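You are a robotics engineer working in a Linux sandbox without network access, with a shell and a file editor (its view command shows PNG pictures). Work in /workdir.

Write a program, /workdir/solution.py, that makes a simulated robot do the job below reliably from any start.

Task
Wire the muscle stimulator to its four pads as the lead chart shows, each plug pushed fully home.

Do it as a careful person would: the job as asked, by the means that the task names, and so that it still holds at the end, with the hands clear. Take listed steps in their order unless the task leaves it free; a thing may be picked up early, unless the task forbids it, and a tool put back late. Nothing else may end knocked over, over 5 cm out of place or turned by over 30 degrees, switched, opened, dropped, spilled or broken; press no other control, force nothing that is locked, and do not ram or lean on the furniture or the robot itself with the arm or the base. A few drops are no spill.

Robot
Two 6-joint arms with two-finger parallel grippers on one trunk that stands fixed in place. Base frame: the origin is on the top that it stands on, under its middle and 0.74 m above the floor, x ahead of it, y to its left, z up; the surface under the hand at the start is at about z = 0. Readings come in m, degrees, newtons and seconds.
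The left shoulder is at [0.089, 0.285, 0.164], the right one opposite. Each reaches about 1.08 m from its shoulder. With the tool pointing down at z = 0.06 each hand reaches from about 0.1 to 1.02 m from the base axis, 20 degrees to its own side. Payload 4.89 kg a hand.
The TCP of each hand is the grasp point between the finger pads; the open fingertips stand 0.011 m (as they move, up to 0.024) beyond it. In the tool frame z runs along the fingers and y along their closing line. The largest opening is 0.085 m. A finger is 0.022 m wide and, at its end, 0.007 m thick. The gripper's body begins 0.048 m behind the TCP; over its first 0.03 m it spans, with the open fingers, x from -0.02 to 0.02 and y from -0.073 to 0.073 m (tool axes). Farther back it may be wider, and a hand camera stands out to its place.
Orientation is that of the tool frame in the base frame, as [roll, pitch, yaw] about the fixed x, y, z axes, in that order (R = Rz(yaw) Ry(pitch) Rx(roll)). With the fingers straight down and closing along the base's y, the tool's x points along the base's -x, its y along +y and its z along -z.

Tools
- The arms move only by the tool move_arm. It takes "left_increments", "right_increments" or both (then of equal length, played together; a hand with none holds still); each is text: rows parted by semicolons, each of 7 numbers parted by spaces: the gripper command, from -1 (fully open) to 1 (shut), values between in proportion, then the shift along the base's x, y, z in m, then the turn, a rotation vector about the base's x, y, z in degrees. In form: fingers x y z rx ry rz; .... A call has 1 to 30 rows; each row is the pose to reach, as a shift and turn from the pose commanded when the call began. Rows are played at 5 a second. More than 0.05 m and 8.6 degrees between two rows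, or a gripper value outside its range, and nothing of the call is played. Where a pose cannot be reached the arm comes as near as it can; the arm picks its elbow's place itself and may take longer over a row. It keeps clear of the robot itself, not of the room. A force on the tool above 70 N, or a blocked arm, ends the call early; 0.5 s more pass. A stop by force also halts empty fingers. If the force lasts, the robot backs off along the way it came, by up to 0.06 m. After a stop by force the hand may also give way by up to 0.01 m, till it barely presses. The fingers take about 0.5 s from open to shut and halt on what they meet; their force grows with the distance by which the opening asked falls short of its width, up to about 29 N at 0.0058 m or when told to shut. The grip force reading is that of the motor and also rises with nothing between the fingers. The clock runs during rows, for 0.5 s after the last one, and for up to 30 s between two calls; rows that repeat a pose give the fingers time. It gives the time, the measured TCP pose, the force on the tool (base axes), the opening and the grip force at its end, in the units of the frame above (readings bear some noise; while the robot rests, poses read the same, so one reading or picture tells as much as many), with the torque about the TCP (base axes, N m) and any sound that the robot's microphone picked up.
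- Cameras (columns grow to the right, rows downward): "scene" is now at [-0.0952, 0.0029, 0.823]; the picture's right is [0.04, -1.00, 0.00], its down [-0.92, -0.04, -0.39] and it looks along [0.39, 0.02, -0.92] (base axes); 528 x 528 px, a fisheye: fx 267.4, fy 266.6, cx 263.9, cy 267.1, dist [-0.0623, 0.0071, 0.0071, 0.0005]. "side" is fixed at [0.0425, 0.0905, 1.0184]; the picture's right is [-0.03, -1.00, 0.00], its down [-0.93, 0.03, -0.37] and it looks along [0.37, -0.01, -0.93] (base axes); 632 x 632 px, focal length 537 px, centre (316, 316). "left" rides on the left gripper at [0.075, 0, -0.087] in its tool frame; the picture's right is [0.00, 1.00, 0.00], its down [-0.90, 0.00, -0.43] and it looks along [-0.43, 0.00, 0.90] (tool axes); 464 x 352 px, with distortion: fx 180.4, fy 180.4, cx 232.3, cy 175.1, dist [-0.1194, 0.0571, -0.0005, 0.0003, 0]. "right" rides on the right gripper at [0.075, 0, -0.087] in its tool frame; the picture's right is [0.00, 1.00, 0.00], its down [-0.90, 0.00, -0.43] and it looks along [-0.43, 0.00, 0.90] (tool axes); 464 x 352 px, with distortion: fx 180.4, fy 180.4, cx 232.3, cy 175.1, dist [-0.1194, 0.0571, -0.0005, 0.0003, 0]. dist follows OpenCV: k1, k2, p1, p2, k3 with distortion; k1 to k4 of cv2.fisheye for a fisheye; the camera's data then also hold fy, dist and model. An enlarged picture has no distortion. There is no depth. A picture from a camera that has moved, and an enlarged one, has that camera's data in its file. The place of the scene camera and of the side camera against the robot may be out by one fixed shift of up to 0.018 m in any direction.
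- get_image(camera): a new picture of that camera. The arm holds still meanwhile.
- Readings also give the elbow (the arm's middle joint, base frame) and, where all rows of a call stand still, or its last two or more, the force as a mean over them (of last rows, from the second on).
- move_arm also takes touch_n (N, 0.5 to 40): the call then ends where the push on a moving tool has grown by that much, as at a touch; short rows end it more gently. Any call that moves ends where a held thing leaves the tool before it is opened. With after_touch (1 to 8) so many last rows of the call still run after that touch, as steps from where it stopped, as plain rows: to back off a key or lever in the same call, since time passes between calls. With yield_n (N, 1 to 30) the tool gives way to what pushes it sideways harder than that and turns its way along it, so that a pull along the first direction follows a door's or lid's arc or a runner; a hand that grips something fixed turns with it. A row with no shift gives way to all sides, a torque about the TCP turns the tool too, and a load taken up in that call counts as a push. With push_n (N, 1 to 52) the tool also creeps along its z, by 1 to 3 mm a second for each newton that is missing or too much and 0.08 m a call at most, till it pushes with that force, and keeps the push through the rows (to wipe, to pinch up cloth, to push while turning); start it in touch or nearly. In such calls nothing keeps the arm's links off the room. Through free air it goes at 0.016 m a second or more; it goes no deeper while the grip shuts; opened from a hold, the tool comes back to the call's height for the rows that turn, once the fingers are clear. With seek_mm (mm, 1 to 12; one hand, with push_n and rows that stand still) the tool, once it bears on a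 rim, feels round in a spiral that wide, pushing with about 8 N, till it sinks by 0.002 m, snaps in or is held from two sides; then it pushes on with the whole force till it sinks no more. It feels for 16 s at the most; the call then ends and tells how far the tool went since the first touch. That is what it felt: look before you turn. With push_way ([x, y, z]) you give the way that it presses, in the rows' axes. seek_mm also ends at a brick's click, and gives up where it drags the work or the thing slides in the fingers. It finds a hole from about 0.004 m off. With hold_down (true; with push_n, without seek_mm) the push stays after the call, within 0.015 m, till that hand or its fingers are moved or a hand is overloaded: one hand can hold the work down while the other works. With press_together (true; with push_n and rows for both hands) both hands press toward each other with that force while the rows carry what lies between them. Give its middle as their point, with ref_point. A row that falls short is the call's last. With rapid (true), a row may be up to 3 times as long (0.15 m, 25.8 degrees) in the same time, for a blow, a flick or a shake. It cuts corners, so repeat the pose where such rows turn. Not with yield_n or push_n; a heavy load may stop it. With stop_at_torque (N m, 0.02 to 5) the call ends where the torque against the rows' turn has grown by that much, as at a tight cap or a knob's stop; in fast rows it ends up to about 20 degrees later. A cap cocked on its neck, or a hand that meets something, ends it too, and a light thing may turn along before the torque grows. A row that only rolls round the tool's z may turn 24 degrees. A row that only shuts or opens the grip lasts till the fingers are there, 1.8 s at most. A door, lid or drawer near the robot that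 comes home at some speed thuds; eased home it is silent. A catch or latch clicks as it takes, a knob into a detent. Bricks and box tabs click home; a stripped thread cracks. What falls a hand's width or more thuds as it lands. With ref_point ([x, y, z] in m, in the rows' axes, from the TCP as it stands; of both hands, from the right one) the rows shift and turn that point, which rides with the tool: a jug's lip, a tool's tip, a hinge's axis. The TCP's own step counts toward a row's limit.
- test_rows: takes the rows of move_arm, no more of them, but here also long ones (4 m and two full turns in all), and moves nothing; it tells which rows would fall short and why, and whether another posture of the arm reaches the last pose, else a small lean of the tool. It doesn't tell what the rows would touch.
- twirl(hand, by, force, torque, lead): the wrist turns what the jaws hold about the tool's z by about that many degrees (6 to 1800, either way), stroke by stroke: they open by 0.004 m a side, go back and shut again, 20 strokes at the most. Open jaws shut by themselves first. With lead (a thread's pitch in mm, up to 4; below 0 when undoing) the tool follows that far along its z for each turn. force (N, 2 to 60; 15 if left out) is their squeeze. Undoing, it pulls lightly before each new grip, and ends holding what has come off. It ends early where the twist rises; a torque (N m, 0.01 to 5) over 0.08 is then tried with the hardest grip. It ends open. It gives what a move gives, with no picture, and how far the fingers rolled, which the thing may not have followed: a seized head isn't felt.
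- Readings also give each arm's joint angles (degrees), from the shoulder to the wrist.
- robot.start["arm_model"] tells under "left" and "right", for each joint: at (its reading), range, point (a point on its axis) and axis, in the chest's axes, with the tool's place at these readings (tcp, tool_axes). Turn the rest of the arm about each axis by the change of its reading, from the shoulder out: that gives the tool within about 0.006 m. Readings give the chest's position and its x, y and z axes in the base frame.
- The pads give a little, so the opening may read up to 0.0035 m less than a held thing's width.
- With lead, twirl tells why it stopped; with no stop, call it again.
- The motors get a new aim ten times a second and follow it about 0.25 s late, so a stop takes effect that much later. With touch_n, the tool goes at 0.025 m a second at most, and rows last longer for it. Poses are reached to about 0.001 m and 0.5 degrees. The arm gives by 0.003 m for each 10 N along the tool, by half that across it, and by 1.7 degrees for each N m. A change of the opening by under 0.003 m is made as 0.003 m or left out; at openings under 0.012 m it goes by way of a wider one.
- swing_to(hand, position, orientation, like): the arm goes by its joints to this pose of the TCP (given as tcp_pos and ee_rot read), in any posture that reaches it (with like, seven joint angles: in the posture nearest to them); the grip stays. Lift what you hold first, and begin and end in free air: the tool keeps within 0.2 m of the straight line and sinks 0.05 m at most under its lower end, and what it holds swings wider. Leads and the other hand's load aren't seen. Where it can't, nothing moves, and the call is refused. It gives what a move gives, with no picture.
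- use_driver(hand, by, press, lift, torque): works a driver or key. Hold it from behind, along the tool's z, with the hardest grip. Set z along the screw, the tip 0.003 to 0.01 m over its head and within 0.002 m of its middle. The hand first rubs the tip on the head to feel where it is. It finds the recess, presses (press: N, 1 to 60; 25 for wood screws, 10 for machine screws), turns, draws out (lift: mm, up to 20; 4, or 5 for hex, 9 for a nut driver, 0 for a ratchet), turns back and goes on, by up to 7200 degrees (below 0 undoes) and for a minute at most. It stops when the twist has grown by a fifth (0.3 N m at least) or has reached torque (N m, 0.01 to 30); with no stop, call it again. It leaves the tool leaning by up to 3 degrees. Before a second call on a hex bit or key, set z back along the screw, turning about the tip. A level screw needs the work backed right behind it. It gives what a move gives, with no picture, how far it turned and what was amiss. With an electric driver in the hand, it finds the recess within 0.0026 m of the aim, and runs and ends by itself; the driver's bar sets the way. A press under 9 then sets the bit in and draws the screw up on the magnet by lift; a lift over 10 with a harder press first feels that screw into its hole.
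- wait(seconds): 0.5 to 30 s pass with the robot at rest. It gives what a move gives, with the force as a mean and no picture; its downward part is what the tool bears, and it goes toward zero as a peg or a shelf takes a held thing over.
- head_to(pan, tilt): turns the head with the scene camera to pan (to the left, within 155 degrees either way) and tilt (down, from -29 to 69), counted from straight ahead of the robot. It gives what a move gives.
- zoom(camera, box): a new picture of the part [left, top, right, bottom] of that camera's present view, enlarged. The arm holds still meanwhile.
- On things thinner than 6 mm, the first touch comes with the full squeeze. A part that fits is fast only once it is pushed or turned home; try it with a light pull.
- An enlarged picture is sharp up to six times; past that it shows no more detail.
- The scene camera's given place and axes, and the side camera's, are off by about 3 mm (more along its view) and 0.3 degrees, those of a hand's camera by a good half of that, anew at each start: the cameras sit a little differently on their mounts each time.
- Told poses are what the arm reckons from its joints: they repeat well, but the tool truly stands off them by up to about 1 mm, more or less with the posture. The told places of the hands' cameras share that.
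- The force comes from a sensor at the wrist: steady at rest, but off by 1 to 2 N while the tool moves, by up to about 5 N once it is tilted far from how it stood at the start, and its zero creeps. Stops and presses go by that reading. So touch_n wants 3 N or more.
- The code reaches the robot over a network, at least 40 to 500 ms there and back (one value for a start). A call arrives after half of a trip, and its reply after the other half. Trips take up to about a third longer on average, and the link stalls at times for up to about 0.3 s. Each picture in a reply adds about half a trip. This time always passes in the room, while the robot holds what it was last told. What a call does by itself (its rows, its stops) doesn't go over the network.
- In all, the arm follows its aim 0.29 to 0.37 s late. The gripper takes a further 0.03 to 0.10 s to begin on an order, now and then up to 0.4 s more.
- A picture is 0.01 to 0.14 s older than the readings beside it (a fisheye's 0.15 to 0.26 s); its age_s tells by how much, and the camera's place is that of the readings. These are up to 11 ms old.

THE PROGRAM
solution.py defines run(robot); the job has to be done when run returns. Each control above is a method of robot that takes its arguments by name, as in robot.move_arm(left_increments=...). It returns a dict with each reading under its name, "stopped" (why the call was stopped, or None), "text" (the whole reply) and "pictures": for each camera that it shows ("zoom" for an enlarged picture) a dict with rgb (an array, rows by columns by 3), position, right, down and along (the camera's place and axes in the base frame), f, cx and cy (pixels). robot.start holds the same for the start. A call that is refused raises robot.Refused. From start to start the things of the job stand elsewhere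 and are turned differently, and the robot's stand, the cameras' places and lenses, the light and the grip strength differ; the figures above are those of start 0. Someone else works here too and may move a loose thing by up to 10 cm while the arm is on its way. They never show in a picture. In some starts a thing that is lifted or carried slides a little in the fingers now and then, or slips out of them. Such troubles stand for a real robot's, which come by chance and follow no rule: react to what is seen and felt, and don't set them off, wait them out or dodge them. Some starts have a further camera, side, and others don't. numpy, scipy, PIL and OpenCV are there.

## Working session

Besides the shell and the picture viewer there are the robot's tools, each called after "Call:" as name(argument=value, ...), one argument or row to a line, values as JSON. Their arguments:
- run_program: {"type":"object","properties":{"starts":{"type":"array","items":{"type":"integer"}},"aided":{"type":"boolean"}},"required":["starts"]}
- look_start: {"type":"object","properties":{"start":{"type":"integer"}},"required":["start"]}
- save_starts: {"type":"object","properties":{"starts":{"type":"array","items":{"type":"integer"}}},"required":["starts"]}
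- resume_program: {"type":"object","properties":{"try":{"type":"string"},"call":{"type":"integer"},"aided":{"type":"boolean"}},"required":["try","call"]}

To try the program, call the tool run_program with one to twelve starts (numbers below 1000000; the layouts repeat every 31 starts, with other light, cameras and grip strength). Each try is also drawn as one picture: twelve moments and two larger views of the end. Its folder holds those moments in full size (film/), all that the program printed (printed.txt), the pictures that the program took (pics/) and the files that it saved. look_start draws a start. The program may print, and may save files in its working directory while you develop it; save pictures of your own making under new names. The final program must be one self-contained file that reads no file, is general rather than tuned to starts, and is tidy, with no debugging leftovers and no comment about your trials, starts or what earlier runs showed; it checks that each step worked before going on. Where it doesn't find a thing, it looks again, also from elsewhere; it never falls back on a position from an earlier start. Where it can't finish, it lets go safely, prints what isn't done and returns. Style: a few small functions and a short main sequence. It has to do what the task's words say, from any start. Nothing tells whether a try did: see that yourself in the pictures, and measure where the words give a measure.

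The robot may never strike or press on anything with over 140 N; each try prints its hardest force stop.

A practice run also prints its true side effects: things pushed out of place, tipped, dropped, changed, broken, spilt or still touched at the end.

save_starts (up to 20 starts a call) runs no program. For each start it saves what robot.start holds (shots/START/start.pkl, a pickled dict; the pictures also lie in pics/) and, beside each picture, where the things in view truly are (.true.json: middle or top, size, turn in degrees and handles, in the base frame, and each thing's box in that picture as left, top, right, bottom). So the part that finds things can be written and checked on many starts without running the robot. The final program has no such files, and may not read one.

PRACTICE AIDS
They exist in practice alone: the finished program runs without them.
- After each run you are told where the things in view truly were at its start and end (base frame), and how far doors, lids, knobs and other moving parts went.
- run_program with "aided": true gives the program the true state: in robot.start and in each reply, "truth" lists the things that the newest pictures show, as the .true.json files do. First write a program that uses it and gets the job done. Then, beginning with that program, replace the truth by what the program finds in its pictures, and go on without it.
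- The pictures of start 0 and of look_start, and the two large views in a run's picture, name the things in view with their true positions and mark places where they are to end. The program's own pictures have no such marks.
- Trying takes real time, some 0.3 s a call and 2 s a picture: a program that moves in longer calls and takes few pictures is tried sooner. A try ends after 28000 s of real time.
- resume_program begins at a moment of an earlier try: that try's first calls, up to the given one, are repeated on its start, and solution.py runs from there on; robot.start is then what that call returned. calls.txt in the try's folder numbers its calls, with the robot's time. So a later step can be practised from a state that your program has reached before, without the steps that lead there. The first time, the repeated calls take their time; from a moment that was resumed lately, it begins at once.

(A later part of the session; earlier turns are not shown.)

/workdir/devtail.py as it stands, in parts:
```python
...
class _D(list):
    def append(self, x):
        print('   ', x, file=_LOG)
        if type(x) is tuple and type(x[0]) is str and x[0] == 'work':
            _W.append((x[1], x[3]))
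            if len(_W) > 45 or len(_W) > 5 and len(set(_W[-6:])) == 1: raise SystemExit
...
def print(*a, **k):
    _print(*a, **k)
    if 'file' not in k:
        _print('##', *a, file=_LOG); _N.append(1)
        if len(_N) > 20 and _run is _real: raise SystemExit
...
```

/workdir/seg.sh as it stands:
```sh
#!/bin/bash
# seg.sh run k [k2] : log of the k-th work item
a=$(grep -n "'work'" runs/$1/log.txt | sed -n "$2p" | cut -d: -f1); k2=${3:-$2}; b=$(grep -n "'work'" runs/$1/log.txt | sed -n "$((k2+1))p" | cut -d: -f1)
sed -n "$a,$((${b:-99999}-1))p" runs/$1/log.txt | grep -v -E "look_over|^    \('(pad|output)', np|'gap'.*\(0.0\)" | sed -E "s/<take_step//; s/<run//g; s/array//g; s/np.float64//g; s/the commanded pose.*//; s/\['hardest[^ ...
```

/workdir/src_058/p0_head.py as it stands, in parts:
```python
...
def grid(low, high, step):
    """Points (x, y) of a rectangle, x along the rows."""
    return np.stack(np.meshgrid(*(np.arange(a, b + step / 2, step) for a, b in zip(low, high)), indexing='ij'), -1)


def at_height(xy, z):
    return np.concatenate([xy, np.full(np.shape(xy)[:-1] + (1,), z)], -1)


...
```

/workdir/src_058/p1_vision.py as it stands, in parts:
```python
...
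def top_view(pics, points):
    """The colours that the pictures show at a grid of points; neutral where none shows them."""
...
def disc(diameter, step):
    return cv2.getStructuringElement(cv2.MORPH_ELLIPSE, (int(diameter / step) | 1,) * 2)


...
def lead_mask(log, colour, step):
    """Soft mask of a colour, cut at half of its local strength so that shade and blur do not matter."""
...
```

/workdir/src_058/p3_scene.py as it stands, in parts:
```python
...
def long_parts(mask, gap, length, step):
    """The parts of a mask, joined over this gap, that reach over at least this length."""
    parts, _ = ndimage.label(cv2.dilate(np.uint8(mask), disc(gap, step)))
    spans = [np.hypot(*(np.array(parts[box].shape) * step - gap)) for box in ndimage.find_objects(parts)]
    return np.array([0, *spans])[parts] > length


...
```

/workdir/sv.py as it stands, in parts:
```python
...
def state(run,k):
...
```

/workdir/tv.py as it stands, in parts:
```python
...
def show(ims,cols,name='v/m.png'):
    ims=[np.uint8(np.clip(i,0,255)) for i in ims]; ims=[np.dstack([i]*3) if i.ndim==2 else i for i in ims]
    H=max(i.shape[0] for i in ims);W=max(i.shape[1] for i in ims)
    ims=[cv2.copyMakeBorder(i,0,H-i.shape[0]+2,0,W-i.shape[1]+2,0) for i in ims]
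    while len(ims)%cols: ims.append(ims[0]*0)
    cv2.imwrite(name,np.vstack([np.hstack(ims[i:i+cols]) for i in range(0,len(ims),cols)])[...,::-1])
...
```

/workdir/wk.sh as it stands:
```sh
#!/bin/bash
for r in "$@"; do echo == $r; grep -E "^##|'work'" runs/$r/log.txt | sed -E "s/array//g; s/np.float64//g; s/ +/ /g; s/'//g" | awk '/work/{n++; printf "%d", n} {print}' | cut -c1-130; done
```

Call:
run_program(
  starts=[73,200,237,59,60,71,66,56],
)

```text
start 73: the program ran to its end; ended at 1099 s after 507 calls; force stops 0; side effects: none; picture: runs/058_start73/film.png
truly, at the start (base frame, m): red lead middle [0.328, -0.045, 0.002]; red plug middle [0.185, -0.004, 0.006], turned -97.0 degrees; red plug middle [0.179, -0.05, 0.006], turned -97.0 degrees; blue lead middle [0.486, -0.162, 0.002]; blue plug middle [0.35, -0.1, 0.006], turned -106.0 degrees; blue plug middle [0.338, -0.144, 0.006], turned -106.0 degrees; yellow lead middle [0.453, 0.624, 0.002]; yellow plug middle [0.329, 0.707, 0.006], turned -115.0 degrees; yellow plug middle [0.309, 0.665, 0.006], turned -115.0 degrees; green lead middle [0.34, 0.429, 0.002]; green plug middle [0.2, 0.481, 0.006], turned -102.0 degrees; green plug middle [0.191, 0.437, 0.006], turned -102.0 degrees; lead chart middle [0.575, 0.189, 0.089], turned -85.0 degrees; muscle stimulator middle [0.336, 0.394, 0.038], turned -89.0 degrees; leaflet middle [0.881, -0.03, 0.133], turned 90.0 degrees; clear tube middle [0.345, -0.225, 0.064], turned 180.0 degrees
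truly, at the end (base frame, m): red lead middle [0.263, 0.334, 0.066]; red plug middle [0.267, 0.456, 0.036], turned 93.0 degrees; red plug middle [0.226, 0.201, 0.04], turned 105.0 degrees; blue lead middle [0.284, 0.262, 0.071]; blue plug middle [0.268, 0.412, 0.036], turned 93.0 degrees; blue plug middle [0.294, 0.107, 0.04], turned -93.0 degrees; yellow lead middle [0.21, 0.194, 0.059]; yellow plug middle [0.221, 0.111, 0.04], turned 89.0 degrees; yellow plug middle [0.27, 0.368, 0.036], turned -88.0 degrees; green lead middle [0.217, 0.215, 0.052]; green plug middle [0.271, 0.324, 0.036], turned -89.0 degrees; green plug middle [0.3, 0.196, 0.04], turned -25.0 degrees

start 200: the program ran to its end; ended at 1359 s after 578 calls; force stops 0; side effects: none; picture: runs/058_start200/film.png
truly, at the start (base frame, m): red lead middle [0.239, 0.173, 0.013]; red plug middle [0.121, 0.124, 0.006], turned -58.0 degrees; red plug middle [0.146, 0.085, 0.006], turned -58.0 degrees; blue lead middle [0.401, -0.006, 0.002]; blue plug middle [0.253, -0.025, 0.006], turned -74.0 degrees; blue plug middle [0.266, -0.069, 0.006], turned -74.0 degrees; yellow lead middle [0.278, 0.602, 0.002]; yellow plug middle [0.151, 0.68, 0.006], turned -113.0 degrees; yellow plug middle [0.133, 0.637, 0.006], turned -113.0 degrees; green lead middle [0.289, 0.464, 0.002]; green plug middle [0.185, 0.571, 0.006], turned -127.0 degrees; green plug middle [0.158, 0.535, 0.006], turned -127.0 degrees; lead chart middle [0.487, 0.278, 0.089], turned -83.0 degrees; muscle stimulator middle [0.332, 0.441, 0.038], turned -88.0 degrees; clear tube middle [0.345, -0.175, 0.064], turned 180.0 degrees; pad board middle [0.272, 0.195, 0.014], turned -87.0 degrees
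truly, at the end (base frame, m): red lead middle [0.278, 0.398, 0.057]; red plug middle [0.233, 0.239, 0.04], turned -16.0 degrees; red plug middle [0.306, 0.517, 0.036], turned 78.0 degrees; blue lead middle [0.27, 0.314, 0.051]; blue plug middle [0.311, 0.153, 0.04], turned 114.0 degrees; blue plug middle [0.297, 0.474, 0.036], turned -102.0 degrees; yellow lead middle [0.305, 0.081, 0.036]; yellow plug middle [0.164, -0.037, 0.006], turned 84.0 degrees; yellow plug middle [0.237, 0.149, 0.04], turned 99.0 degrees; green lead middle [0.33, 0.014, 0.004]; green plug middle [0.254, -0.078, 0.006], turned 173.0 degrees; green plug middle [0.188, -0.063, 0.007], turned 126.0 degrees
green lead: there is no room to tip the stimulator off it
red lead: a cord lies across its plug
green lead: a cord lies across its plug
yellow lead: something lies in the way of the fingers
yellow lead: something lies in the way of the fingers
yellow lead: something lies in the way of the fingers
yellow lead: another cord lies between the fingers
yellow lead: something lies in the way of the fingers
yellow lead: another cord lies between the fingers
yellow lead: another cord lies between the fingers

start 237: the program ran to its end; ended at 1336 s after 543 calls; force stops 0; side effects: none; picture: runs/058_start237/film.png
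truly, at the start (base frame, m): red lead middle [0.214, 0.085, 0.006]; red plug middle [0.081, 0.15, 0.006], turned -108.0 degrees; red plug middle [0.067, 0.106, 0.006], turned -108.0 degrees; blue lead middle [0.287, -0.014, 0.002]; blue plug middle [0.138, -0.02, 0.006], turned -79.0 degrees; blue plug middle [0.147, -0.065, 0.006], turned -79.0 degrees; yellow lead middle [0.218, 0.663, 0.002]; yellow plug middle [0.088, 0.613, 0.006], turned -76.0 degrees; yellow plug middle [0.099, 0.568, 0.006], turned -76.0 degrees; green lead middle [0.42, 0.653, 0.002]; green plug middle [0.271, 0.664, 0.006], turned -86.0 degrees; green plug middle [0.275, 0.619, 0.006], turned -86.0 degrees; lead chart middle [0.473, 0.238, 0.089], turned -78.0 degrees; clear tube middle [0.295, -0.175, 0.064], turned 180.0 degrees; pad board middle [0.253, 0.209, 0.014], turned -90.0 degrees; clear tube middle [0.295, -0.235, 0.064], turned 180.0 degrees
truly, at the end (base frame, m): red lead middle [0.274, 0.399, 0.071]; red plug middle [0.215, 0.254, 0.04], turned 10.0 degrees; red plug middle [0.267, 0.519, 0.036], turned -94.0 degrees; blue lead middle [0.278, 0.339, 0.068]; blue plug middle [0.289, 0.164, 0.04], turned -74.0 degrees; blue plug middle [0.263, 0.475, 0.036], turned -96.0 degrees; yellow lead middle [0.247, 0.339, 0.063]; yellow plug middle [0.259, 0.431, 0.036], turned 84.0 degrees; yellow plug middle [0.215, 0.164, 0.04], turned -80.0 degrees; green lead middle [0.212, 0.266, 0.03]; green plug middle [0.289, 0.254, 0.04], turned 144.0 degrees; green plug middle [0.255, 0.387, 0.036], turned -95.0 degrees

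start 59: the program ran to its end; ended at 1173 s after 538 calls; force stops 0; side effects: none; picture: runs/058_start59/film.png
truly, at the start (base frame, m): red lead middle [0.256, 0.066, 0.002]; red plug middle [0.105, 0.087, 0.006], turned -77.0 degrees; red plug middle [0.116, 0.042, 0.006], turned -77.0 degrees; blue lead middle [0.336, -0.064, 0.002]; blue plug middle [0.204, -0.01, 0.006], turned -117.0 degrees; blue plug middle [0.184, -0.052, 0.006], turned -117.0 degrees; yellow lead middle [0.386, 0.734, 0.002]; yellow plug middle [0.237, 0.751, 0.006], turned -88.0 degrees; yellow plug middle [0.239, 0.705, 0.006], turned -88.0 degrees; green lead middle [0.386, 0.604, 0.002]; green plug middle [0.24, 0.633, 0.006], turned -92.0 degrees; green plug middle [0.238, 0.587, 0.006], turned -92.0 degrees; lead chart middle [0.548, 0.302, 0.089], turned -63.0 degrees; pad board middle [0.304, 0.202, 0.014], turned -93.0 degrees; clear tube middle [0.345, -0.175, 0.064], turned 180.0 degrees; clear tube middle [0.345, -0.235, 0.064], turned 180.0 degrees
truly, at the end (base frame, m): red lead middle [0.242, 0.384, 0.039]; red plug middle [0.27, 0.248, 0.04], turned 13.0 degrees; red plug middle [0.27, 0.51, 0.036], turned -88.0 degrees; blue lead middle [0.325, 0.323, 0.074]; blue plug middle [0.34, 0.155, 0.04], turned -69.0 degrees; blue plug middle [0.271, 0.466, 0.036], turned 92.0 degrees; yellow lead middle [0.273, 0.31, 0.073]; yellow plug middle [0.266, 0.158, 0.04], turned -19.0 degrees; yellow plug middle [0.273, 0.422, 0.036], turned -89.0 degrees; green lead middle [0.265, 0.246, 0.029]; green plug middle [0.274, 0.378, 0.036], turned 92.0 degrees; green plug middle [0.344, 0.245, 0.04], turned -36.0 degrees

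start 60: the program ran to its end; ended at 846 s after 416 calls; force stops 0; side effects: none; picture: runs/058_start60/film.png
truly, at the start (base frame, m): red lead middle [0.317, -0.026, 0.002]; red plug middle [0.174, -0.069, 0.006], turned -64.0 degrees; red plug middle [0.194, -0.111, 0.006], turned -64.0 degrees; blue lead middle [0.431, -0.217, 0.002]; blue plug middle [0.283, -0.198, 0.006], turned -88.0 degrees; blue plug middle [0.285, -0.244, 0.006], turned -88.0 degrees; yellow lead middle [0.273, 0.613, 0.002]; yellow plug middle [0.134, 0.558, 0.006], turned -60.0 degrees; yellow plug middle [0.158, 0.518, 0.006], turned -60.0 degrees; green lead middle [0.355, 0.462, 0.002]; green plug middle [0.216, 0.408, 0.006], turned -60.0 degrees; green plug middle [0.239, 0.369, 0.006], turned -60.0 degrees; lead chart middle [0.617, 0.175, 0.089], turned -93.0 degrees; muscle stimulator middle [0.4, 0.31, 0.037], turned -83.0 degrees; clear tube middle [0.345, -0.325, 0.064], turned 180.0 degrees; pad board middle [0.184, 0.182, 0.014], turned -125.0 degrees
truly, at the end (base frame, m): red lead middle [0.247, 0.321, 0.023]; red plug middle [0.18, 0.241, 0.04], turned -6.0 degrees; red plug middle [0.325, 0.364, 0.036], turned -83.0 degrees; blue lead middle [0.176, 0.245, 0.039]; blue plug middle [0.331, 0.32, 0.036], turned 98.0 degrees; blue plug middle [0.188, 0.124, 0.04], turned -24.0 degrees; yellow lead middle [0.196, 0.279, 0.051]; yellow plug middle [0.128, 0.167, 0.04], turned -7.0 degrees; yellow plug middle [0.337, 0.277, 0.036], turned -83.0 degrees; green lead middle [0.197, 0.254, 0.043]; green plug middle [0.343, 0.233, 0.036], turned 98.0 degrees; green plug middle [0.241, 0.198, 0.04], turned 171.0 degrees

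start 71: the program ran to its end; ended at 1402 s after 546 calls; force stops 0; side effects: none; picture: runs/058_start71/film.png
truly, at the start (base frame, m): red lead middle [0.369, -0.166, 0.002]; red plug middle [0.222, -0.19, 0.006], turned -72.0 degrees; red plug middle [0.236, -0.233, 0.006], turned -72.0 degrees; blue lead middle [0.509, -0.287, 0.002]; blue plug middle [0.361, -0.322, 0.006], turned -55.0 degrees; blue plug middle [0.387, -0.36, 0.006], turned -55.0 degrees; yellow lead middle [0.479, 0.534, 0.002]; yellow plug middle [0.33, 0.535, 0.006], turned -82.0 degrees; yellow plug middle [0.337, 0.49, 0.006], turned -82.0 degrees; green lead middle [0.316, 0.348, 0.002]; green plug middle [0.175, 0.294, 0.006], turned -83.0 degrees; lead chart middle [0.62, -0.047, 0.089], turned -88.0 degrees; pad board middle [0.265, -0.033, 0.014], turned -95.0 degrees; muscle stimulator middle [0.353, 0.219, 0.037], turned -85.0 degrees; leaflet middle [0.881, -0.23, 0.133], turned 90.0 degrees
truly, at the end (base frame, m): red lead middle [0.25, 0.146, 0.024]; red plug middle [0.232, 0.015, 0.04], turned 15.0 degrees; red plug middle [0.281, 0.276, 0.036], turned 96.0 degrees; blue lead middle [0.247, 0.074, 0.039]; blue plug middle [0.285, 0.232, 0.036], turned 96.0 degrees; blue plug middle [0.297, -0.081, 0.04], turned 34.0 degrees; yellow lead middle [0.289, 0.041, 0.041]; yellow plug middle [0.289, 0.188, 0.036], turned 96.0 degrees; yellow plug middle [0.224, -0.074, 0.04], turned -83.0 degrees; green lead middle [0.224, 0.028, 0.037]; green plug middle [0.293, 0.144, 0.036], turned -85.0 degrees
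green lead: there is no room for the hand
green lead: there is no room for the hand
green lead: something lies in the way of the fingers

start 66: the program ran to its end; ended at 1126 s after 457 calls; force stops 0; side effects: none; picture: runs/058_start66/film.png
truly, at the start (base frame, m): red lead middle [0.443, 0.045, 0.002]; red plug middle [0.308, 0.108, 0.006], turned -75.0 degrees; red plug middle [0.321, 0.064, 0.006], turned -74.0 degrees; blue lead middle [0.268, -0.032, 0.002]; blue plug middle [0.124, 0.005, 0.006], turned -96.0 degrees; blue plug middle [0.119, -0.041, 0.006], turned -96.0 degrees; yellow lead middle [0.252, 0.603, 0.002]; yellow plug middle [0.125, 0.641, 0.006], turned -122.0 degrees; yellow plug middle [0.101, 0.602, 0.006], turned -122.0 degrees; green lead middle [0.349, 0.539, 0.003]; green plug middle [0.247, 0.505, 0.006], turned -111.0 degrees; green plug middle [0.23, 0.463, 0.006], turned -111.0 degrees; clear tube middle [0.345, -0.225, 0.064], turned 180.0 degrees; lead chart middle [0.586, 0.17, 0.089], turned -94.0 degrees; clear tube middle [0.345, -0.285, 0.064], turned 180.0 degrees; yellow ball middle [0.265, -0.225, 0.017], turned 180.0 degrees
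truly, at the end (base frame, m): red lead middle [0.203, 0.348, 0.03]; red plug middle [0.288, 0.467, 0.036], turned -79.0 degrees; red plug middle [0.145, 0.269, 0.04], turned 11.0 degrees; blue lead middle [0.278, 0.28, 0.045]; blue plug middle [0.212, 0.174, 0.04], turned 121.0 degrees; blue plug middle [0.296, 0.423, 0.036], turned 100.0 degrees; yellow lead middle [0.192, 0.308, 0.058]; yellow plug middle [0.304, 0.38, 0.036], turned 101.0 degrees; yellow plug middle [0.139, 0.179, 0.04], turned -110.0 degrees; green lead middle [0.26, 0.208, 0.022]; green plug middle [0.312, 0.337, 0.036], turned 101.0 degrees; green plug middle [0.219, 0.264, 0.04], turned 32.0 degrees
red lead: another cord lies between the fingers

start 56: the program ran to its end; ended at 1166 s after 497 calls; force stops 2, the hardest at 70 N; side effects: none; picture: runs/058_start56/film.png
truly, at the start (base frame, m): red lead middle [0.221, 0.016, 0.002]; red plug middle [0.101, 0.104, 0.006], turned -117.0 degrees; red plug middle [0.08, 0.063, 0.006], turned -117.0 degrees; blue lead middle [0.395, -0.06, 0.003]; blue plug middle [0.282, 0.038, 0.006], turned -122.0 degrees; blue plug middle [0.257, -0.001, 0.006], turned -122.0 degrees; yellow lead middle [0.435, 0.794, 0.002]; yellow plug middle [0.288, 0.767, 0.006], turned -71.0 degrees; yellow plug middle [0.302, 0.73, 0.006], turned -76.0 degrees; green lead middle [0.361, 0.691, 0.002]; green plug middle [0.214, 0.716, 0.006], turned -91.0 degrees; green plug middle [0.213, 0.67, 0.006], turned -91.0 degrees; clear tube middle [0.295, -0.125, 0.064], turned 180.0 degrees; clear tube middle [0.295, -0.185, 0.064], turned 180.0 degrees; lead chart middle [0.552, 0.241, 0.089], turned -103.0 degrees; yellow ball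 middle [0.215, -0.125, 0.017], turned 180.0 degrees
truly, at the end (base frame, m): red lead middle [0.259, 0.424, 0.029]; red plug middle [0.287, 0.577, 0.036], turned 86.0 degrees; red plug middle [0.212, 0.314, 0.04], turned -34.0 degrees; blue lead middle [0.273, 0.387, 0.072]; blue plug middle [0.284, 0.533, 0.036], turned 86.0 degrees; blue plug middle [0.286, 0.225, 0.04], turned -55.0 degrees; yellow lead middle [0.224, 0.312, 0.071]; yellow plug middle [0.281, 0.489, 0.036], turned 88.0 degrees; yellow plug middle [0.212, 0.224, 0.04], turned -53.0 degrees; green lead middle [0.257, 0.448, 0.03]; green plug middle [0.286, 0.315, 0.04], turned -47.0 degrees; green plug middle [0.278, 0.445, 0.036], turned 87.0 degrees
```

```bash
cd /workdir; ./wk.sh 058_start200 058_start71 058_start56 | cut -c1-170; cat runs/058_start200/printed.txt | tail; tail -3 runs/058_start200/log.txt | cut -c1-300
```

```text
== 058_start200
1 (work, red, [pad, output], move_lead, ([ 0.1515, 0.1435, 0. , 40. ]), )
2 (work, green, [pad, output], move_lead, ([ 0.2385, 0.5335, 0. , 140. ]), )
## green lead: there is no room to tip the stimulator off it
3 (work, green, [pad, output], slide_back, ([0.33 , 0.444, 0. , 3. ]), ((0.024999999999999998),))
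4 (work, green, [pad, output], move_lead, ([ 0.201 , 0.5725, 0. , 290. ]), )
5 (work, yellow, [pad, output], slide_back, ([ 0.342, 0.444, 0. , -9. ]), ((0.019999999999999997),))
6 (work, yellow, [pad, output], move_lead, ([ 0.1905, 0.6685, 0. , 150. ]), )
7 (work, red, [pad, output], plug_in, ([ 0.2025, -0.0125, 0. , 210. ]), (pad, right, 42))
## red lead: a cord lies across its plug
8 (work, red, [pad, output], move_lead, ([ 0.387 , 0.1105, 0. , 60. ]), )
9 (work, red, [pad, output], plug_in, ([ 0.1965, 0.031 , 0. , 170. ]), (pad, left, 42))
10 (work, red, [output], move_lead, ([ 0.246, 0.028, 0. , 60. ]), )
11 (work, red, [output], plug_in, ([ 0.495 , -0.0455, 0. , 300. ]), (output, left, -5))
12 (work, green, [pad, output], plug_in, ([ 0.1395, -0.083 , 0. , 220. ]), (pad, right, 48))
## green lead: a cord lies across its plug
13 (work, green, [pad, output], move_lead, ([ 0.3735, -0.0155, 0. , 90. ]), )
14 (work, blue, [pad, output], move_lead, ([ 0.495 , 0.0385, 0. , 160. ]), )
15 (work, blue, [pad, output], plug_in, ([ 0.2025, -0.011 , 0. , 180. ]), (pad, left, 36))
16 (work, blue, [output], plug_in, ([ 0.1875, 0.0385, 0. , 200. ]), (output, left, 7))
17 (work, yellow, [pad, output], move_lead, ([ 0.4935, 0.601 , 0. , 70. ]), )
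18 (work, yellow, [pad, output], plug_in, ([ 0.186, 0.04 , 0. , 180. ]), (pad, left, 42))
19 (work, yellow, [output], plug_in, ([ 0.168 , -0.0365, 0. , 170. ]), (output, left, -5))
## yellow lead: something lies in the way of the fingers
20 (work, yellow, [output], plug_in, ([ 0.168 , -0.0365, 0. , 170. ]), (output, left, -5))
## yellow lead: something lies in the way of the fingers
21 (work, yellow, [output], move_lead, ([ 0.204, -0.041, 0. , 0. ]), )
## yellow lead: something lies in the way of the fingers
22 (work, yellow, [output], move_lead, ([ 0.2295, -0.0335, 0. , 40. ]), )
## yellow lead: another cord lies between the fingers
23 (work, yellow, [output], move_lead, ([ 0.201 , -0.0395, 0. , 0. ]), )
## yellow lead: something lies in the way of the fingers
24 (work, yellow, [output], move_lead, ([ 0.228 , -0.0335, 0. , 40. ]), )
## yellow lead: another cord lies between the fingers
25 (work, yellow, [output], move_lead, ([ 0.252 , -0.0095, 0. , 50. ]), )
## yellow lead: another cord lies between the fingers
26 (work, yellow, [output], move_lead, ([ 0.276 , 0.0115, 0. , 40. ]), )
== 058_start71
1 (work, red, [pad, output], move_lead, ([ 0.2595, -0.1745, 0. , 20. ]), )
2 (work, green, [pad, output], move_lead, ([0.225, 0.304, 0. , 0. ]), )
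## green lead: there is no room for the hand
3 (work, green, [pad, output], move_lead, ([0.2025, 0.346 , 0. , 0. ]), )
## green lead: there is no room for the hand
4 (work, green, [pad, output], move_lead, ([ 0.2355, 0.352 , 0. , 10. ]), )
5 (work, red, [pad, output], move_lead, ([ 0.474 , -0.0965, 0. , 10. ]), )
6 (work, red, [pad, output], plug_in, ([ 0.1515, -0.1775, 0. , 210. ]), (pad, right, 48))
7 (work, red, [output], plug_in, ([ 0.219, -0.26 , 0. , 190. ]), (output, left, 7))
8 (work, green, [pad, output], move_lead, ([ 0.4725, -0.161 , 0. , 120. ]), )
9 (work, green, [pad, output], plug_in, ([ 0.432 , -0.1715, 0. , 330. ]), (pad, right, 55))
## green lead: something lies in the way of the fingers
10 (work, blue, [pad, output], move_lead, ([ 0.5385, -0.248 , 0. , 20. ]), )
11 (work, blue, [pad, output], plug_in, ([ 0.522, -0.266, 0. , 310. ]), (pad, right, 55))
12 (work, blue, [output], plug_in, ([ 0.408, -0.137, 0. , 320. ]), (output, right, 16))
13 (work, yellow, [pad, output], move_lead, ([ 0.417, 0.502, 0. , 10. ]), )
14 (work, yellow, [pad, output], move_lead, ([ 0.5025, -0.1445, 0. , 100. ]), )
15 (work, yellow, [pad, output], move_lead, ([ 0.489 , 0.2665, 0. , 70. ]), )
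16 (work, yellow, [pad, output], plug_in, ([ 0.4335, 0.025 , 0. , 10. ]), (pad, left, 42))
17 (work, yellow, [output], plug_in, ([ 0.4365, -0.1355, 0. , 50. ]), (output, left, 7))
18 (work, green, [pad, output], plug_in, ([ 0.4335, -0.1775, 0. , 330. ]), (pad, right, 42))
19 (work, green, [output], plug_in, ([ 0.4185, -0.1985, 0. , 340. ]), (output, left, 7))
== 058_start56
1 (work, red, [pad, output], slide_back, ([0.324, 0.502, 0. , 9. ]), ((0.024999999999999998),))
2 (work, red, [pad, output], plug_in, ([ 0.0825, 0.0625, 0. , 150. ]), (pad, left, 36))
3 (work, red, [output], plug_in, ([ 0.099, 0.118, 0. , 220. ]), (output, left, 7))
4 (work, green, [pad, output], move_lead, ([0.2565, 0.6685, 0. , 0. ]), )
5 (work, green, [pad, output], plug_in, ([ 0.2445, 0.286 , 0.008 , 120. ]), (pad, left, 48))
6 (work, green, [output], plug_in, ([ 0.201, 0.094, 0. , 120. ]), (output, right, -5))
7 (work, blue, [pad, output], plug_in, ([ 0.3 , 0.124, 0. , 110. ]), (pad, left, 36))
8 (work, blue, [output], plug_in, ([ 0.288, 0.094, 0. , 240. ]), (output, left, 7))
9 (work, yellow, [pad, output], move_lead, ([ 0.504, 0.838, 0. , 20. ]), )
10 (work, yellow, [pad, output], plug_in, ([ 0.2355, 0.0175, 0. , 200. ]), (pad, left, 36))
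11 (work, yellow, [output], plug_in, ([ 0.288, 0.025, 0. , 250. ]), (output, left, -5))
12 (work, yellow, [], tug_cord, ([0.211, 0.225, 0.028]), [])
green lead: there is no room to tip the stimulator off it
red lead: a cord lies across its plug
green lead: a cord lies across its plug
yellow lead: something lies in the way of the fingers
yellow lead: something lies in the way of the fingers
yellow lead: something lies in the way of the fingers
yellow lead: another cord lies between the fingers
yellow lead: something lies in the way of the fingers
yellow lead: another cord lies between the fingers
yellow lead: another cord lies between the fingers
    ('landing', 'right', array([ 0.276 ,  0.0115,  0.    , 40.    ]), (180, 35), np.float64(0.12830159460439974), (array([ 0.14 , -0.115,  0.   , 45.   ]), 180))
    ('state', {'red': ['output', 'pad'], 'blue': ['output', 'pad'], 'yellow': ['pad'], 'green': []})
    ('work', 'yellow', ['output'], 'move_lead', array([ 0.276 ,  0.0115,  0.    , 40.    ]), '')
```

View /workdir/runs/058_start200/film.png

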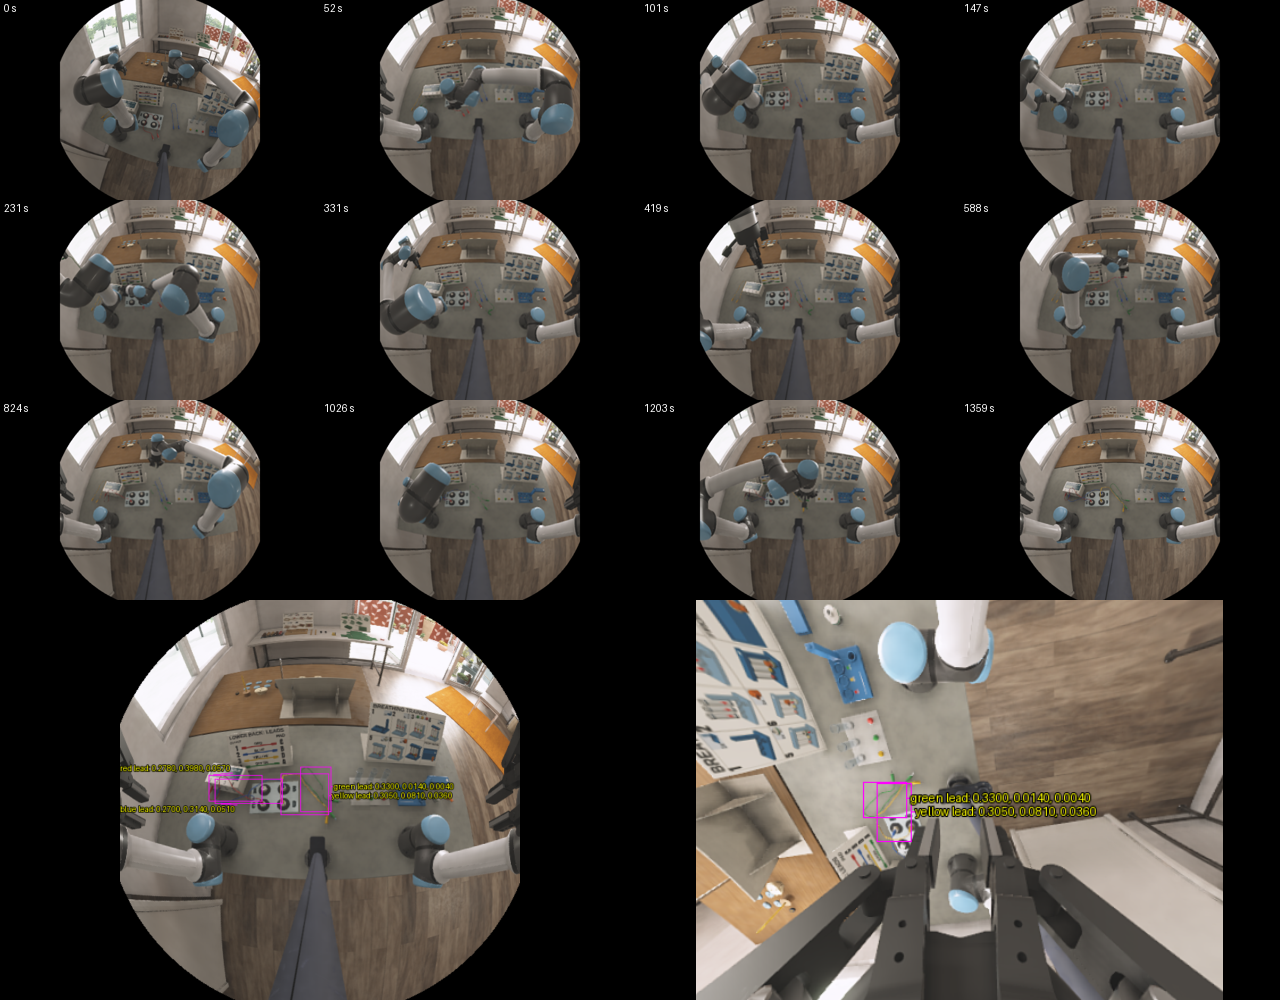

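```bash
cd /workdir; cat devtail.py 2>/dev/null | head -50 || ls; W=200 ./seg.sh 058_start200 19 22; python sv.py 058_start200 1 3 19 26
```

```text
# ---- dev wrapper
import pickle, time, sys
np.set_printoptions(precision=4, suppress=True, linewidth=220)
_LOG = open('log.txt', 'w', buffering=1)
class _D(list):
    def append(self, x):
        print('   ', x, file=_LOG)
        if type(x) is tuple and type(x[0]) is str and x[0] == 'work':
            _W.append((x[1], x[3]))
            if len(_W) > 45 or len(_W) > 5 and len(set(_W[-6:])) == 1: raise SystemExit
_W = []
DEBUG = _D()
class _Spy:
    def __init__(s, r): s.r, s.start, s.Refused, s.n, s.calls, s.last, s.t0 = r, r.start, r.Refused, 0, 0, r.start, time.time()
    def __getattr__(s, name):
        def call(**kw):
            out = getattr(s.r, name)(**kw); s.calls += 1
            f = sys._getframe(1); who = []
            while f and len(who) < 4:
                if f.f_code.co_name not in ('enlarged', 'play', 'follow', 'go', '<listcomp>', 'call', '<lambda>'): who.append(f.f_code.co_name)
                f = f.f_back
            who = '<'.join(who[:3])
            if name == 'move_arm':
                s.last = out; h = 'left' if 'left_increments' in kw else 'right'
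                print(s.calls, f"t{out['t']:.0f}", who, h[0], np.array(out[h+'_tcp_pos']), np.round(out[h+'_ee_rot']).astype(int).tolist(), 'F', out[h+'_wrist_force'], 'w', out[h+'_width'], out[h+'_finger_force'], ('oF '+str(out[OTHER[h]+'_wrist_force'])) if np.abs(out[OTHER[h]+'_wrist_force']).max()>4 else '', [l for l in out['text'].split('\n') if 'sound' in l or 'click' in l or 'thud' in l or 'hear' in l or 'hardest' in l] or '', (out['stopped'] or '')[:90].replace('stopped in ','').replace('the force on the tool changed by as much as was asked','TOUCH'), file=_LOG)
            elif name == 'zoom':
                pic = out['pictures']['zoom']; s.n += 1
                pickle.dump({'pic': pic, 'who': who, 'cam': kw['camera'], 'truth': out.get('truth'), 'read': {k: v for k, v in s.last.items() if k not in ('pictures', 'truth', 'arm_model')}}, open(f'z{s.n:03d}.pkl', 'wb'))
                print(s.calls, f'z{s.n:03d}', who, kw['camera'], f'real {time.time()-s.t0:.0f}', file=_LOG)
            return out
        return call
_run = globals().get('trial') or run
_print = print
def print(*a, **k):
    _print(*a, **k)
    if 'file' not in k:
        _print('##', *a, file=_LOG); _N.append(1)
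        if len(_N) > 20 and _run is _real: raise SystemExit
_N, _real = [], run
def run(robot):
    for h in MIRROR:
        if h not in robot.start['pictures']: robot.start['pictures'][h] = robot.get_image(camera=h)['pictures'][h]
    with suppress(SystemExit): _run(_Spy(robot))
 ('work', 'yellow', ['output'], 'plug_in', ([ 0.168 , -0.0365, 0. , 170. ]), ('output', 'left', -5))
498 t1166 travel<pick_plug<plug_in l [ 0.1669 -0.0364 0.1142] [-180, 5, 170] F [0.2, -0.2, 1.0] w 0.0255 0.1 
499 z128 look<sight<pick_plug left real 1475
500 t1168 come_down<pick_plug<plug_in l [ 0.1726 -0.0388 0.0468] [180, 5, 173] F [0.0, -0.5, 0.6] w 0.0255 0.1 
501 t1170 come_down<pick_plug<plug_in l [ 0.1736 -0.0396 0.0332] [180, 5, 173] F [-0.1, 0.4, 1.3] w 0.0255 0.1 row 6 (left hand): TOUCH; the c
## yellow lead: something lies in the way of the fingers
502 t1170 grip<release<let_go l [ 0.1735 -0.0395 0.0332] [180, 5, 173] F [0.4, -0.2, 0.5] w 0.0255 0.0 
503 t1172 let_go<withdraw l [ 0.1692 -0.0388 0.1532] [180, 5, 173] F [0.5, -0.2, 0.0] w 0.0255 0.0 
504 t1178 rise<retire<withdraw l [ 0.1688 -0.0386 0.26 ] [180, 5, 173] F [-0.1, -0.1, -0.2] w 0.0255 0.1 
505 t1182 travel<retire<withdraw l [-0.0403 0.214 0.6722] [-180, 0, 100] F [0.4, 0.0, 0.4] w 0.0255 0.0 
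 ('state', {'red': ['output', 'pad'], 'blue': ['output', 'pad'], 'yellow': ['pad'], 'green': []})
 ('work', 'yellow', ['output'], 'plug_in', ([ 0.168 , -0.0365, 0. , 170. ]), ('output', 'left', -5))
509 t1191 travel<pick_plug<plug_in l [ 0.1669 -0.0365 0.1145] [-180, 5, 170] F [0.2, -0.3, 0.5] w 0.0255 0.1 
510 z132 look<sight<pick_plug left real 1499
511 t1192 come_down<pick_plug<plug_in l [ 0.1727 -0.0388 0.0463] [-180, 5, 173] F [0.2, 0.0, 0.4] w 0.0255 0.0 
512 t1194 come_down<pick_plug<plug_in l [ 0.1731 -0.039 0.032 ] [-180, 5, 173] F [0.4, -0.1, 0.3] w 0.0255 0.0 row 6 (left hand): TOUCH; the c
## yellow lead: something lies in the way of the fingers
513 t1196 grip<release<let_go l [ 0.173 -0.0391 0.0322] [-180, 5, 173] F [0.2, -0.4, 0.0] w 0.0255 0.1 
514 t1198 let_go<withdraw l [ 0.1691 -0.0387 0.1524] [-180, 5, 173] F [0.6, -0.3, -0.4] w 0.0255 0.0 
515 t1203 rise<retire<withdraw l [ 0.1689 -0.0388 0.2602] [180, 5, 173] F [0.3, -0.4, -0.1] w 0.0255 0.0 
516 t1207 travel<retire<withdraw l [-0.0396 0.2139 0.6717] [-180, 0, 100] F [0.0, -0.2, 0.3] w 0.0255 0.1 
 ('landing', 'left', ([ 0.204, -0.041, 0. , 0. ]), (0, 0), (0.03633616122846408), (([ 0.14, -0.09, 0. , 60. ]), 0))
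 ('state', {'red': ['output', 'pad'], 'blue': ['output', 'pad'], 'yellow': ['pad'], 'green': []})
 ('work', 'yellow', ['output'], 'move_lead', ([ 0.204, -0.041, 0. , 0. ]), '')
520 t1220 travel<pinch<move_lead l [ 0.2041 -0.0412 0.1136] [-180, 0, 0] F [0.2, -0.3, 0.9] w 0.0195 0.1 
521 z136 look<sight<pinch left real 1526
522 t1222 come_down<pinch<move_lead l [ 0.203 -0.0411 0.0442] [-180, 0, -3] F [0.3, -0.3, 0.8] w 0.0195 0.0 
523 t1223 come_down<pinch<move_lead l [ 0.2026 -0.0418 0.0363] [-180, 0, -3] F [-0.3, -0.3, 1.8] w 0.0195 0.0 row 5 (left hand): TOUCH; the c
## yellow lead: something lies in the way of the fingers
524 t1225 grip<release<let_go l [ 0.2026 -0.0417 0.0363] [-180, 0, -3] F [0.2, 0.3, 0.6] w 0.0255 0.1 
525 t1227 let_go<withdraw l [ 0.2028 -0.041 0.1563] [180, 0, -3] F [0.2, -0.5, -0.2] w 0.0255 0.1 
526 t1232 rise<retire<withdraw l [ 0.203 -0.0411 0.2604] [-180, 0, -3] F [0.3, -0.2, 0.2] w 0.0255 0.1 
527 t1236 travel<retire<withdraw l [-0.0392 0.2142 0.6716] [180, 0, 100] F [0.3, -0.3, -0.1] w 0.0255 0.0 
 ('landing', 'left', ([ 0.2295, -0.0335, 0. , 40. ]), (0, 0), (0.06243698118155999), (([ 0.14, -0.09, 0. , 60. ]), 0))
 ('state', {'red': ['output', 'pad'], 'blue': ['output', 'pad'], 'yellow': ['pad'], 'green': []})
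 ('work', 'yellow', ['output'], 'move_lead', ([ 0.2295, -0.0335, 0. , 40. ]), '')
531 t1248 travel<pinch<move_lead l [ 0.2299 -0.0333 0.1138] [-180, 0, 40] F [0.0, 0.0, 1.0] w 0.0195 0.1 
532 z140 look<sight<pinch left real 1549
533 t1250 come_down<pinch<move_lead l [ 0.2274 -0.0356 0.0441] [180, 0, 43] F [0.2, -0.3, 0.3] w 0.0195 0.0 
534 t1252 come_down<pinch<move_lead l [ 0.2284 -0.0357 0.0248] [180, 0, 43] F [-0.2, -0.1, 1.4] w 0.0195 0.0 row 6 (left hand): TOUCH; the c
535 z141 look<pinch<move_lead left real 1552
## yellow lead: another cord lies between the fingers
536 t1253 grip<release<let_go l [ 0.2284 -0.0357 0.0248] [180, 0, 43] F [-0.1, -0.3, 0.6] w 0.0255 0.1 
537 t1255 let_go<withdraw l [ 0.2272 -0.0355 0.1446] [180, 0, 43] F [0.4, -0.1, 0.2] w 0.0255 0.3 
538 t1261 rise<retire<withdraw l [ 0.2277 -0.0353 0.2598] [180, 0, 43] F [0.3, -0.3, 0.1] w 0.0255 0.0 
539 t1265 travel<retire<withdraw l [-0.0399 0.214 0.6723] [180, 0, 100] F [0.2, -0.5, 0.2] w 0.0255 0.1 
 ('landing', 'left', ([ 0.201 , -0.0395, 0. , 0. ]), (0, 0), (0.03331224942313859), (([ 0.14, -0.09, 0. , 60. ]), 0))
 ('state', {'red': ['output', 'pad'], 'blue': ['output', 'pad'], 'yellow': ['pad'], 'green': []})
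```

View /workdir/v/m.png

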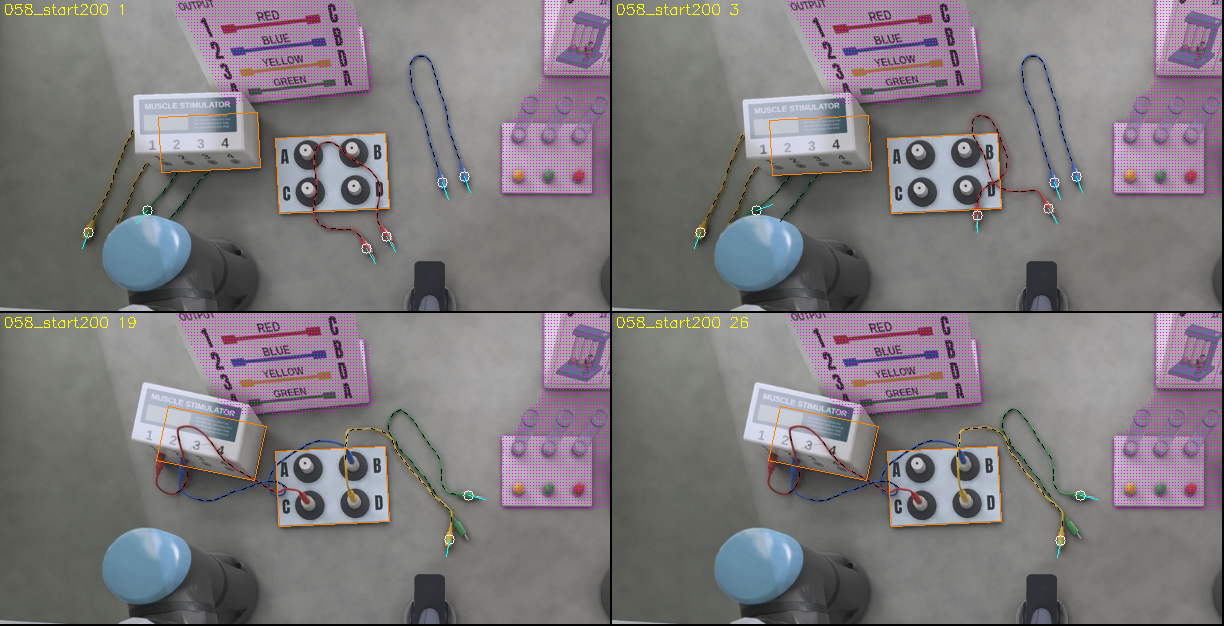

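```bash
cd /workdir; grep -n "def lead_mask" -A14 src/p1_vision.py; grep -n "def tint" -A10 src/p1_vision.py;  cat > q.py <<'E'
from sv import *
sc,pics=state('058_start200',19)
step=0.0015; xy=grid((0.0,-0.5),(0.66,1.0),step); view=top_view(pics,at_height(xy,0.004))
cr=np.s_[70:300,250:400]
im=np.uint8(np.clip(vis(view)*1.1,0,255))[cr]
out=[im]
for c in ('green','yellow'):
    m=lead_mask(view,c,step); keep=long_parts(m>0.5,0.009,0.044,step)
    out.append(np.uint8(np.stack([m*255,m*keep*255,m*keep*255],-1))[cr])
    parts,n=ndimage.label(cv2.dilate(np.uint8(m>0.5),disc(0.009,step)))
    for k,box in enumerate(ndimage.find_objects(parts)):
        print(c,xy[parts==k+1].mean(0).round(3),round(np.hypot(*(np.array(parts[box].shape)*step-0.009)),3),round(((m>0.5)&(parts==k+1)).sum()*step**2*1e6))
show([cv2.resize(np.ascontiguousarray(o[::-1,::-1]),None,fx=2.5,fy=2.5) for o in out],3)
E
python q.py
```

```text
129:def lead_mask(log, colour, step):
130-    """Soft mask of a colour, cut at half of its local strength so that shade and blur do not matter."""
131-    strength = cv2.morphologyEx(tint(log, colour), cv2.MORPH_CLOSE, disc(0.003, step))
132-    nearby = cv2.dilate(strength, disc(0.009, step))
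133-    mask = np.clip((strength / np.maximum(nearby, 0.45) - 0.35) / 0.3, 0, 1) * (nearby > 0.38)
134-    bulky = cv2.morphologyEx(np.uint8(strength > 0.25), cv2.MORPH_OPEN, disc(0.032, step))
135-    return mask * (1 - cv2.dilate(bulky, disc(0.012, step)))
136-
137-
138-def find_plugs(mask, xy, step, yaws, slant=(0, 0), least=0.6):
139-    """Poses of the plugs that lie in a mask: the middle of the body, and the way the pin points."""
140-    thick = cv2.morphologyEx(mask, cv2.MORPH_OPEN, disc(0.007 * np.hypot(1, np.hypot(*slant)), step))
141-    score, yaw = match((mask + thick) / 2, step, plug_template, 0.033, yaws, slant)
142-    return peaks(score * (score == cv2.dilate(score, disc(0.02, step))), yaw, xy, least, 0.01)
143-
48:def tint(log, colour):
49-    """About 1 where the picture has this lead's colour, 0 where it is grey or of another colour."""
50-    hue = hue_plane(log, colour)
51-    return np.float32(np.maximum(hue.real - 2.5 * np.maximum(abs(hue.imag) - 0.15 * hue.real, 0), 0) / CHROMA[colour])
52-
53-
54-def disc(diameter, step):
55-    return cv2.getStructuringElement(cv2.MORPH_ELLIPSE, (int(diameter / step) | 1,) * 2)
56-
57-
58-def contrast(log, step):
green [ 0.2 -0.1] 0.04 403
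green [ 0.2 -0. ] 0.002 9
green [0.3 0. ] 0.249 1606
green [0.3 0. ] 0.14 533
green [ 0.3 -0.2] 0.027 360
green [ 0.3 -0.5] 0.004 27
green [0.4 0.3] 0.174 1186
yellow [0.3 0.1] 0.321 3042
yellow [ 0.3 -0.2] 0.026 356
yellow [ 0.3 -0.4] 0.006 43
yellow [0.5 0.3] 0.182 1429
yellow [ 0.5 -0.4] 0.01 58
yellow [ 0.5 -0.3] 0.008 65
```

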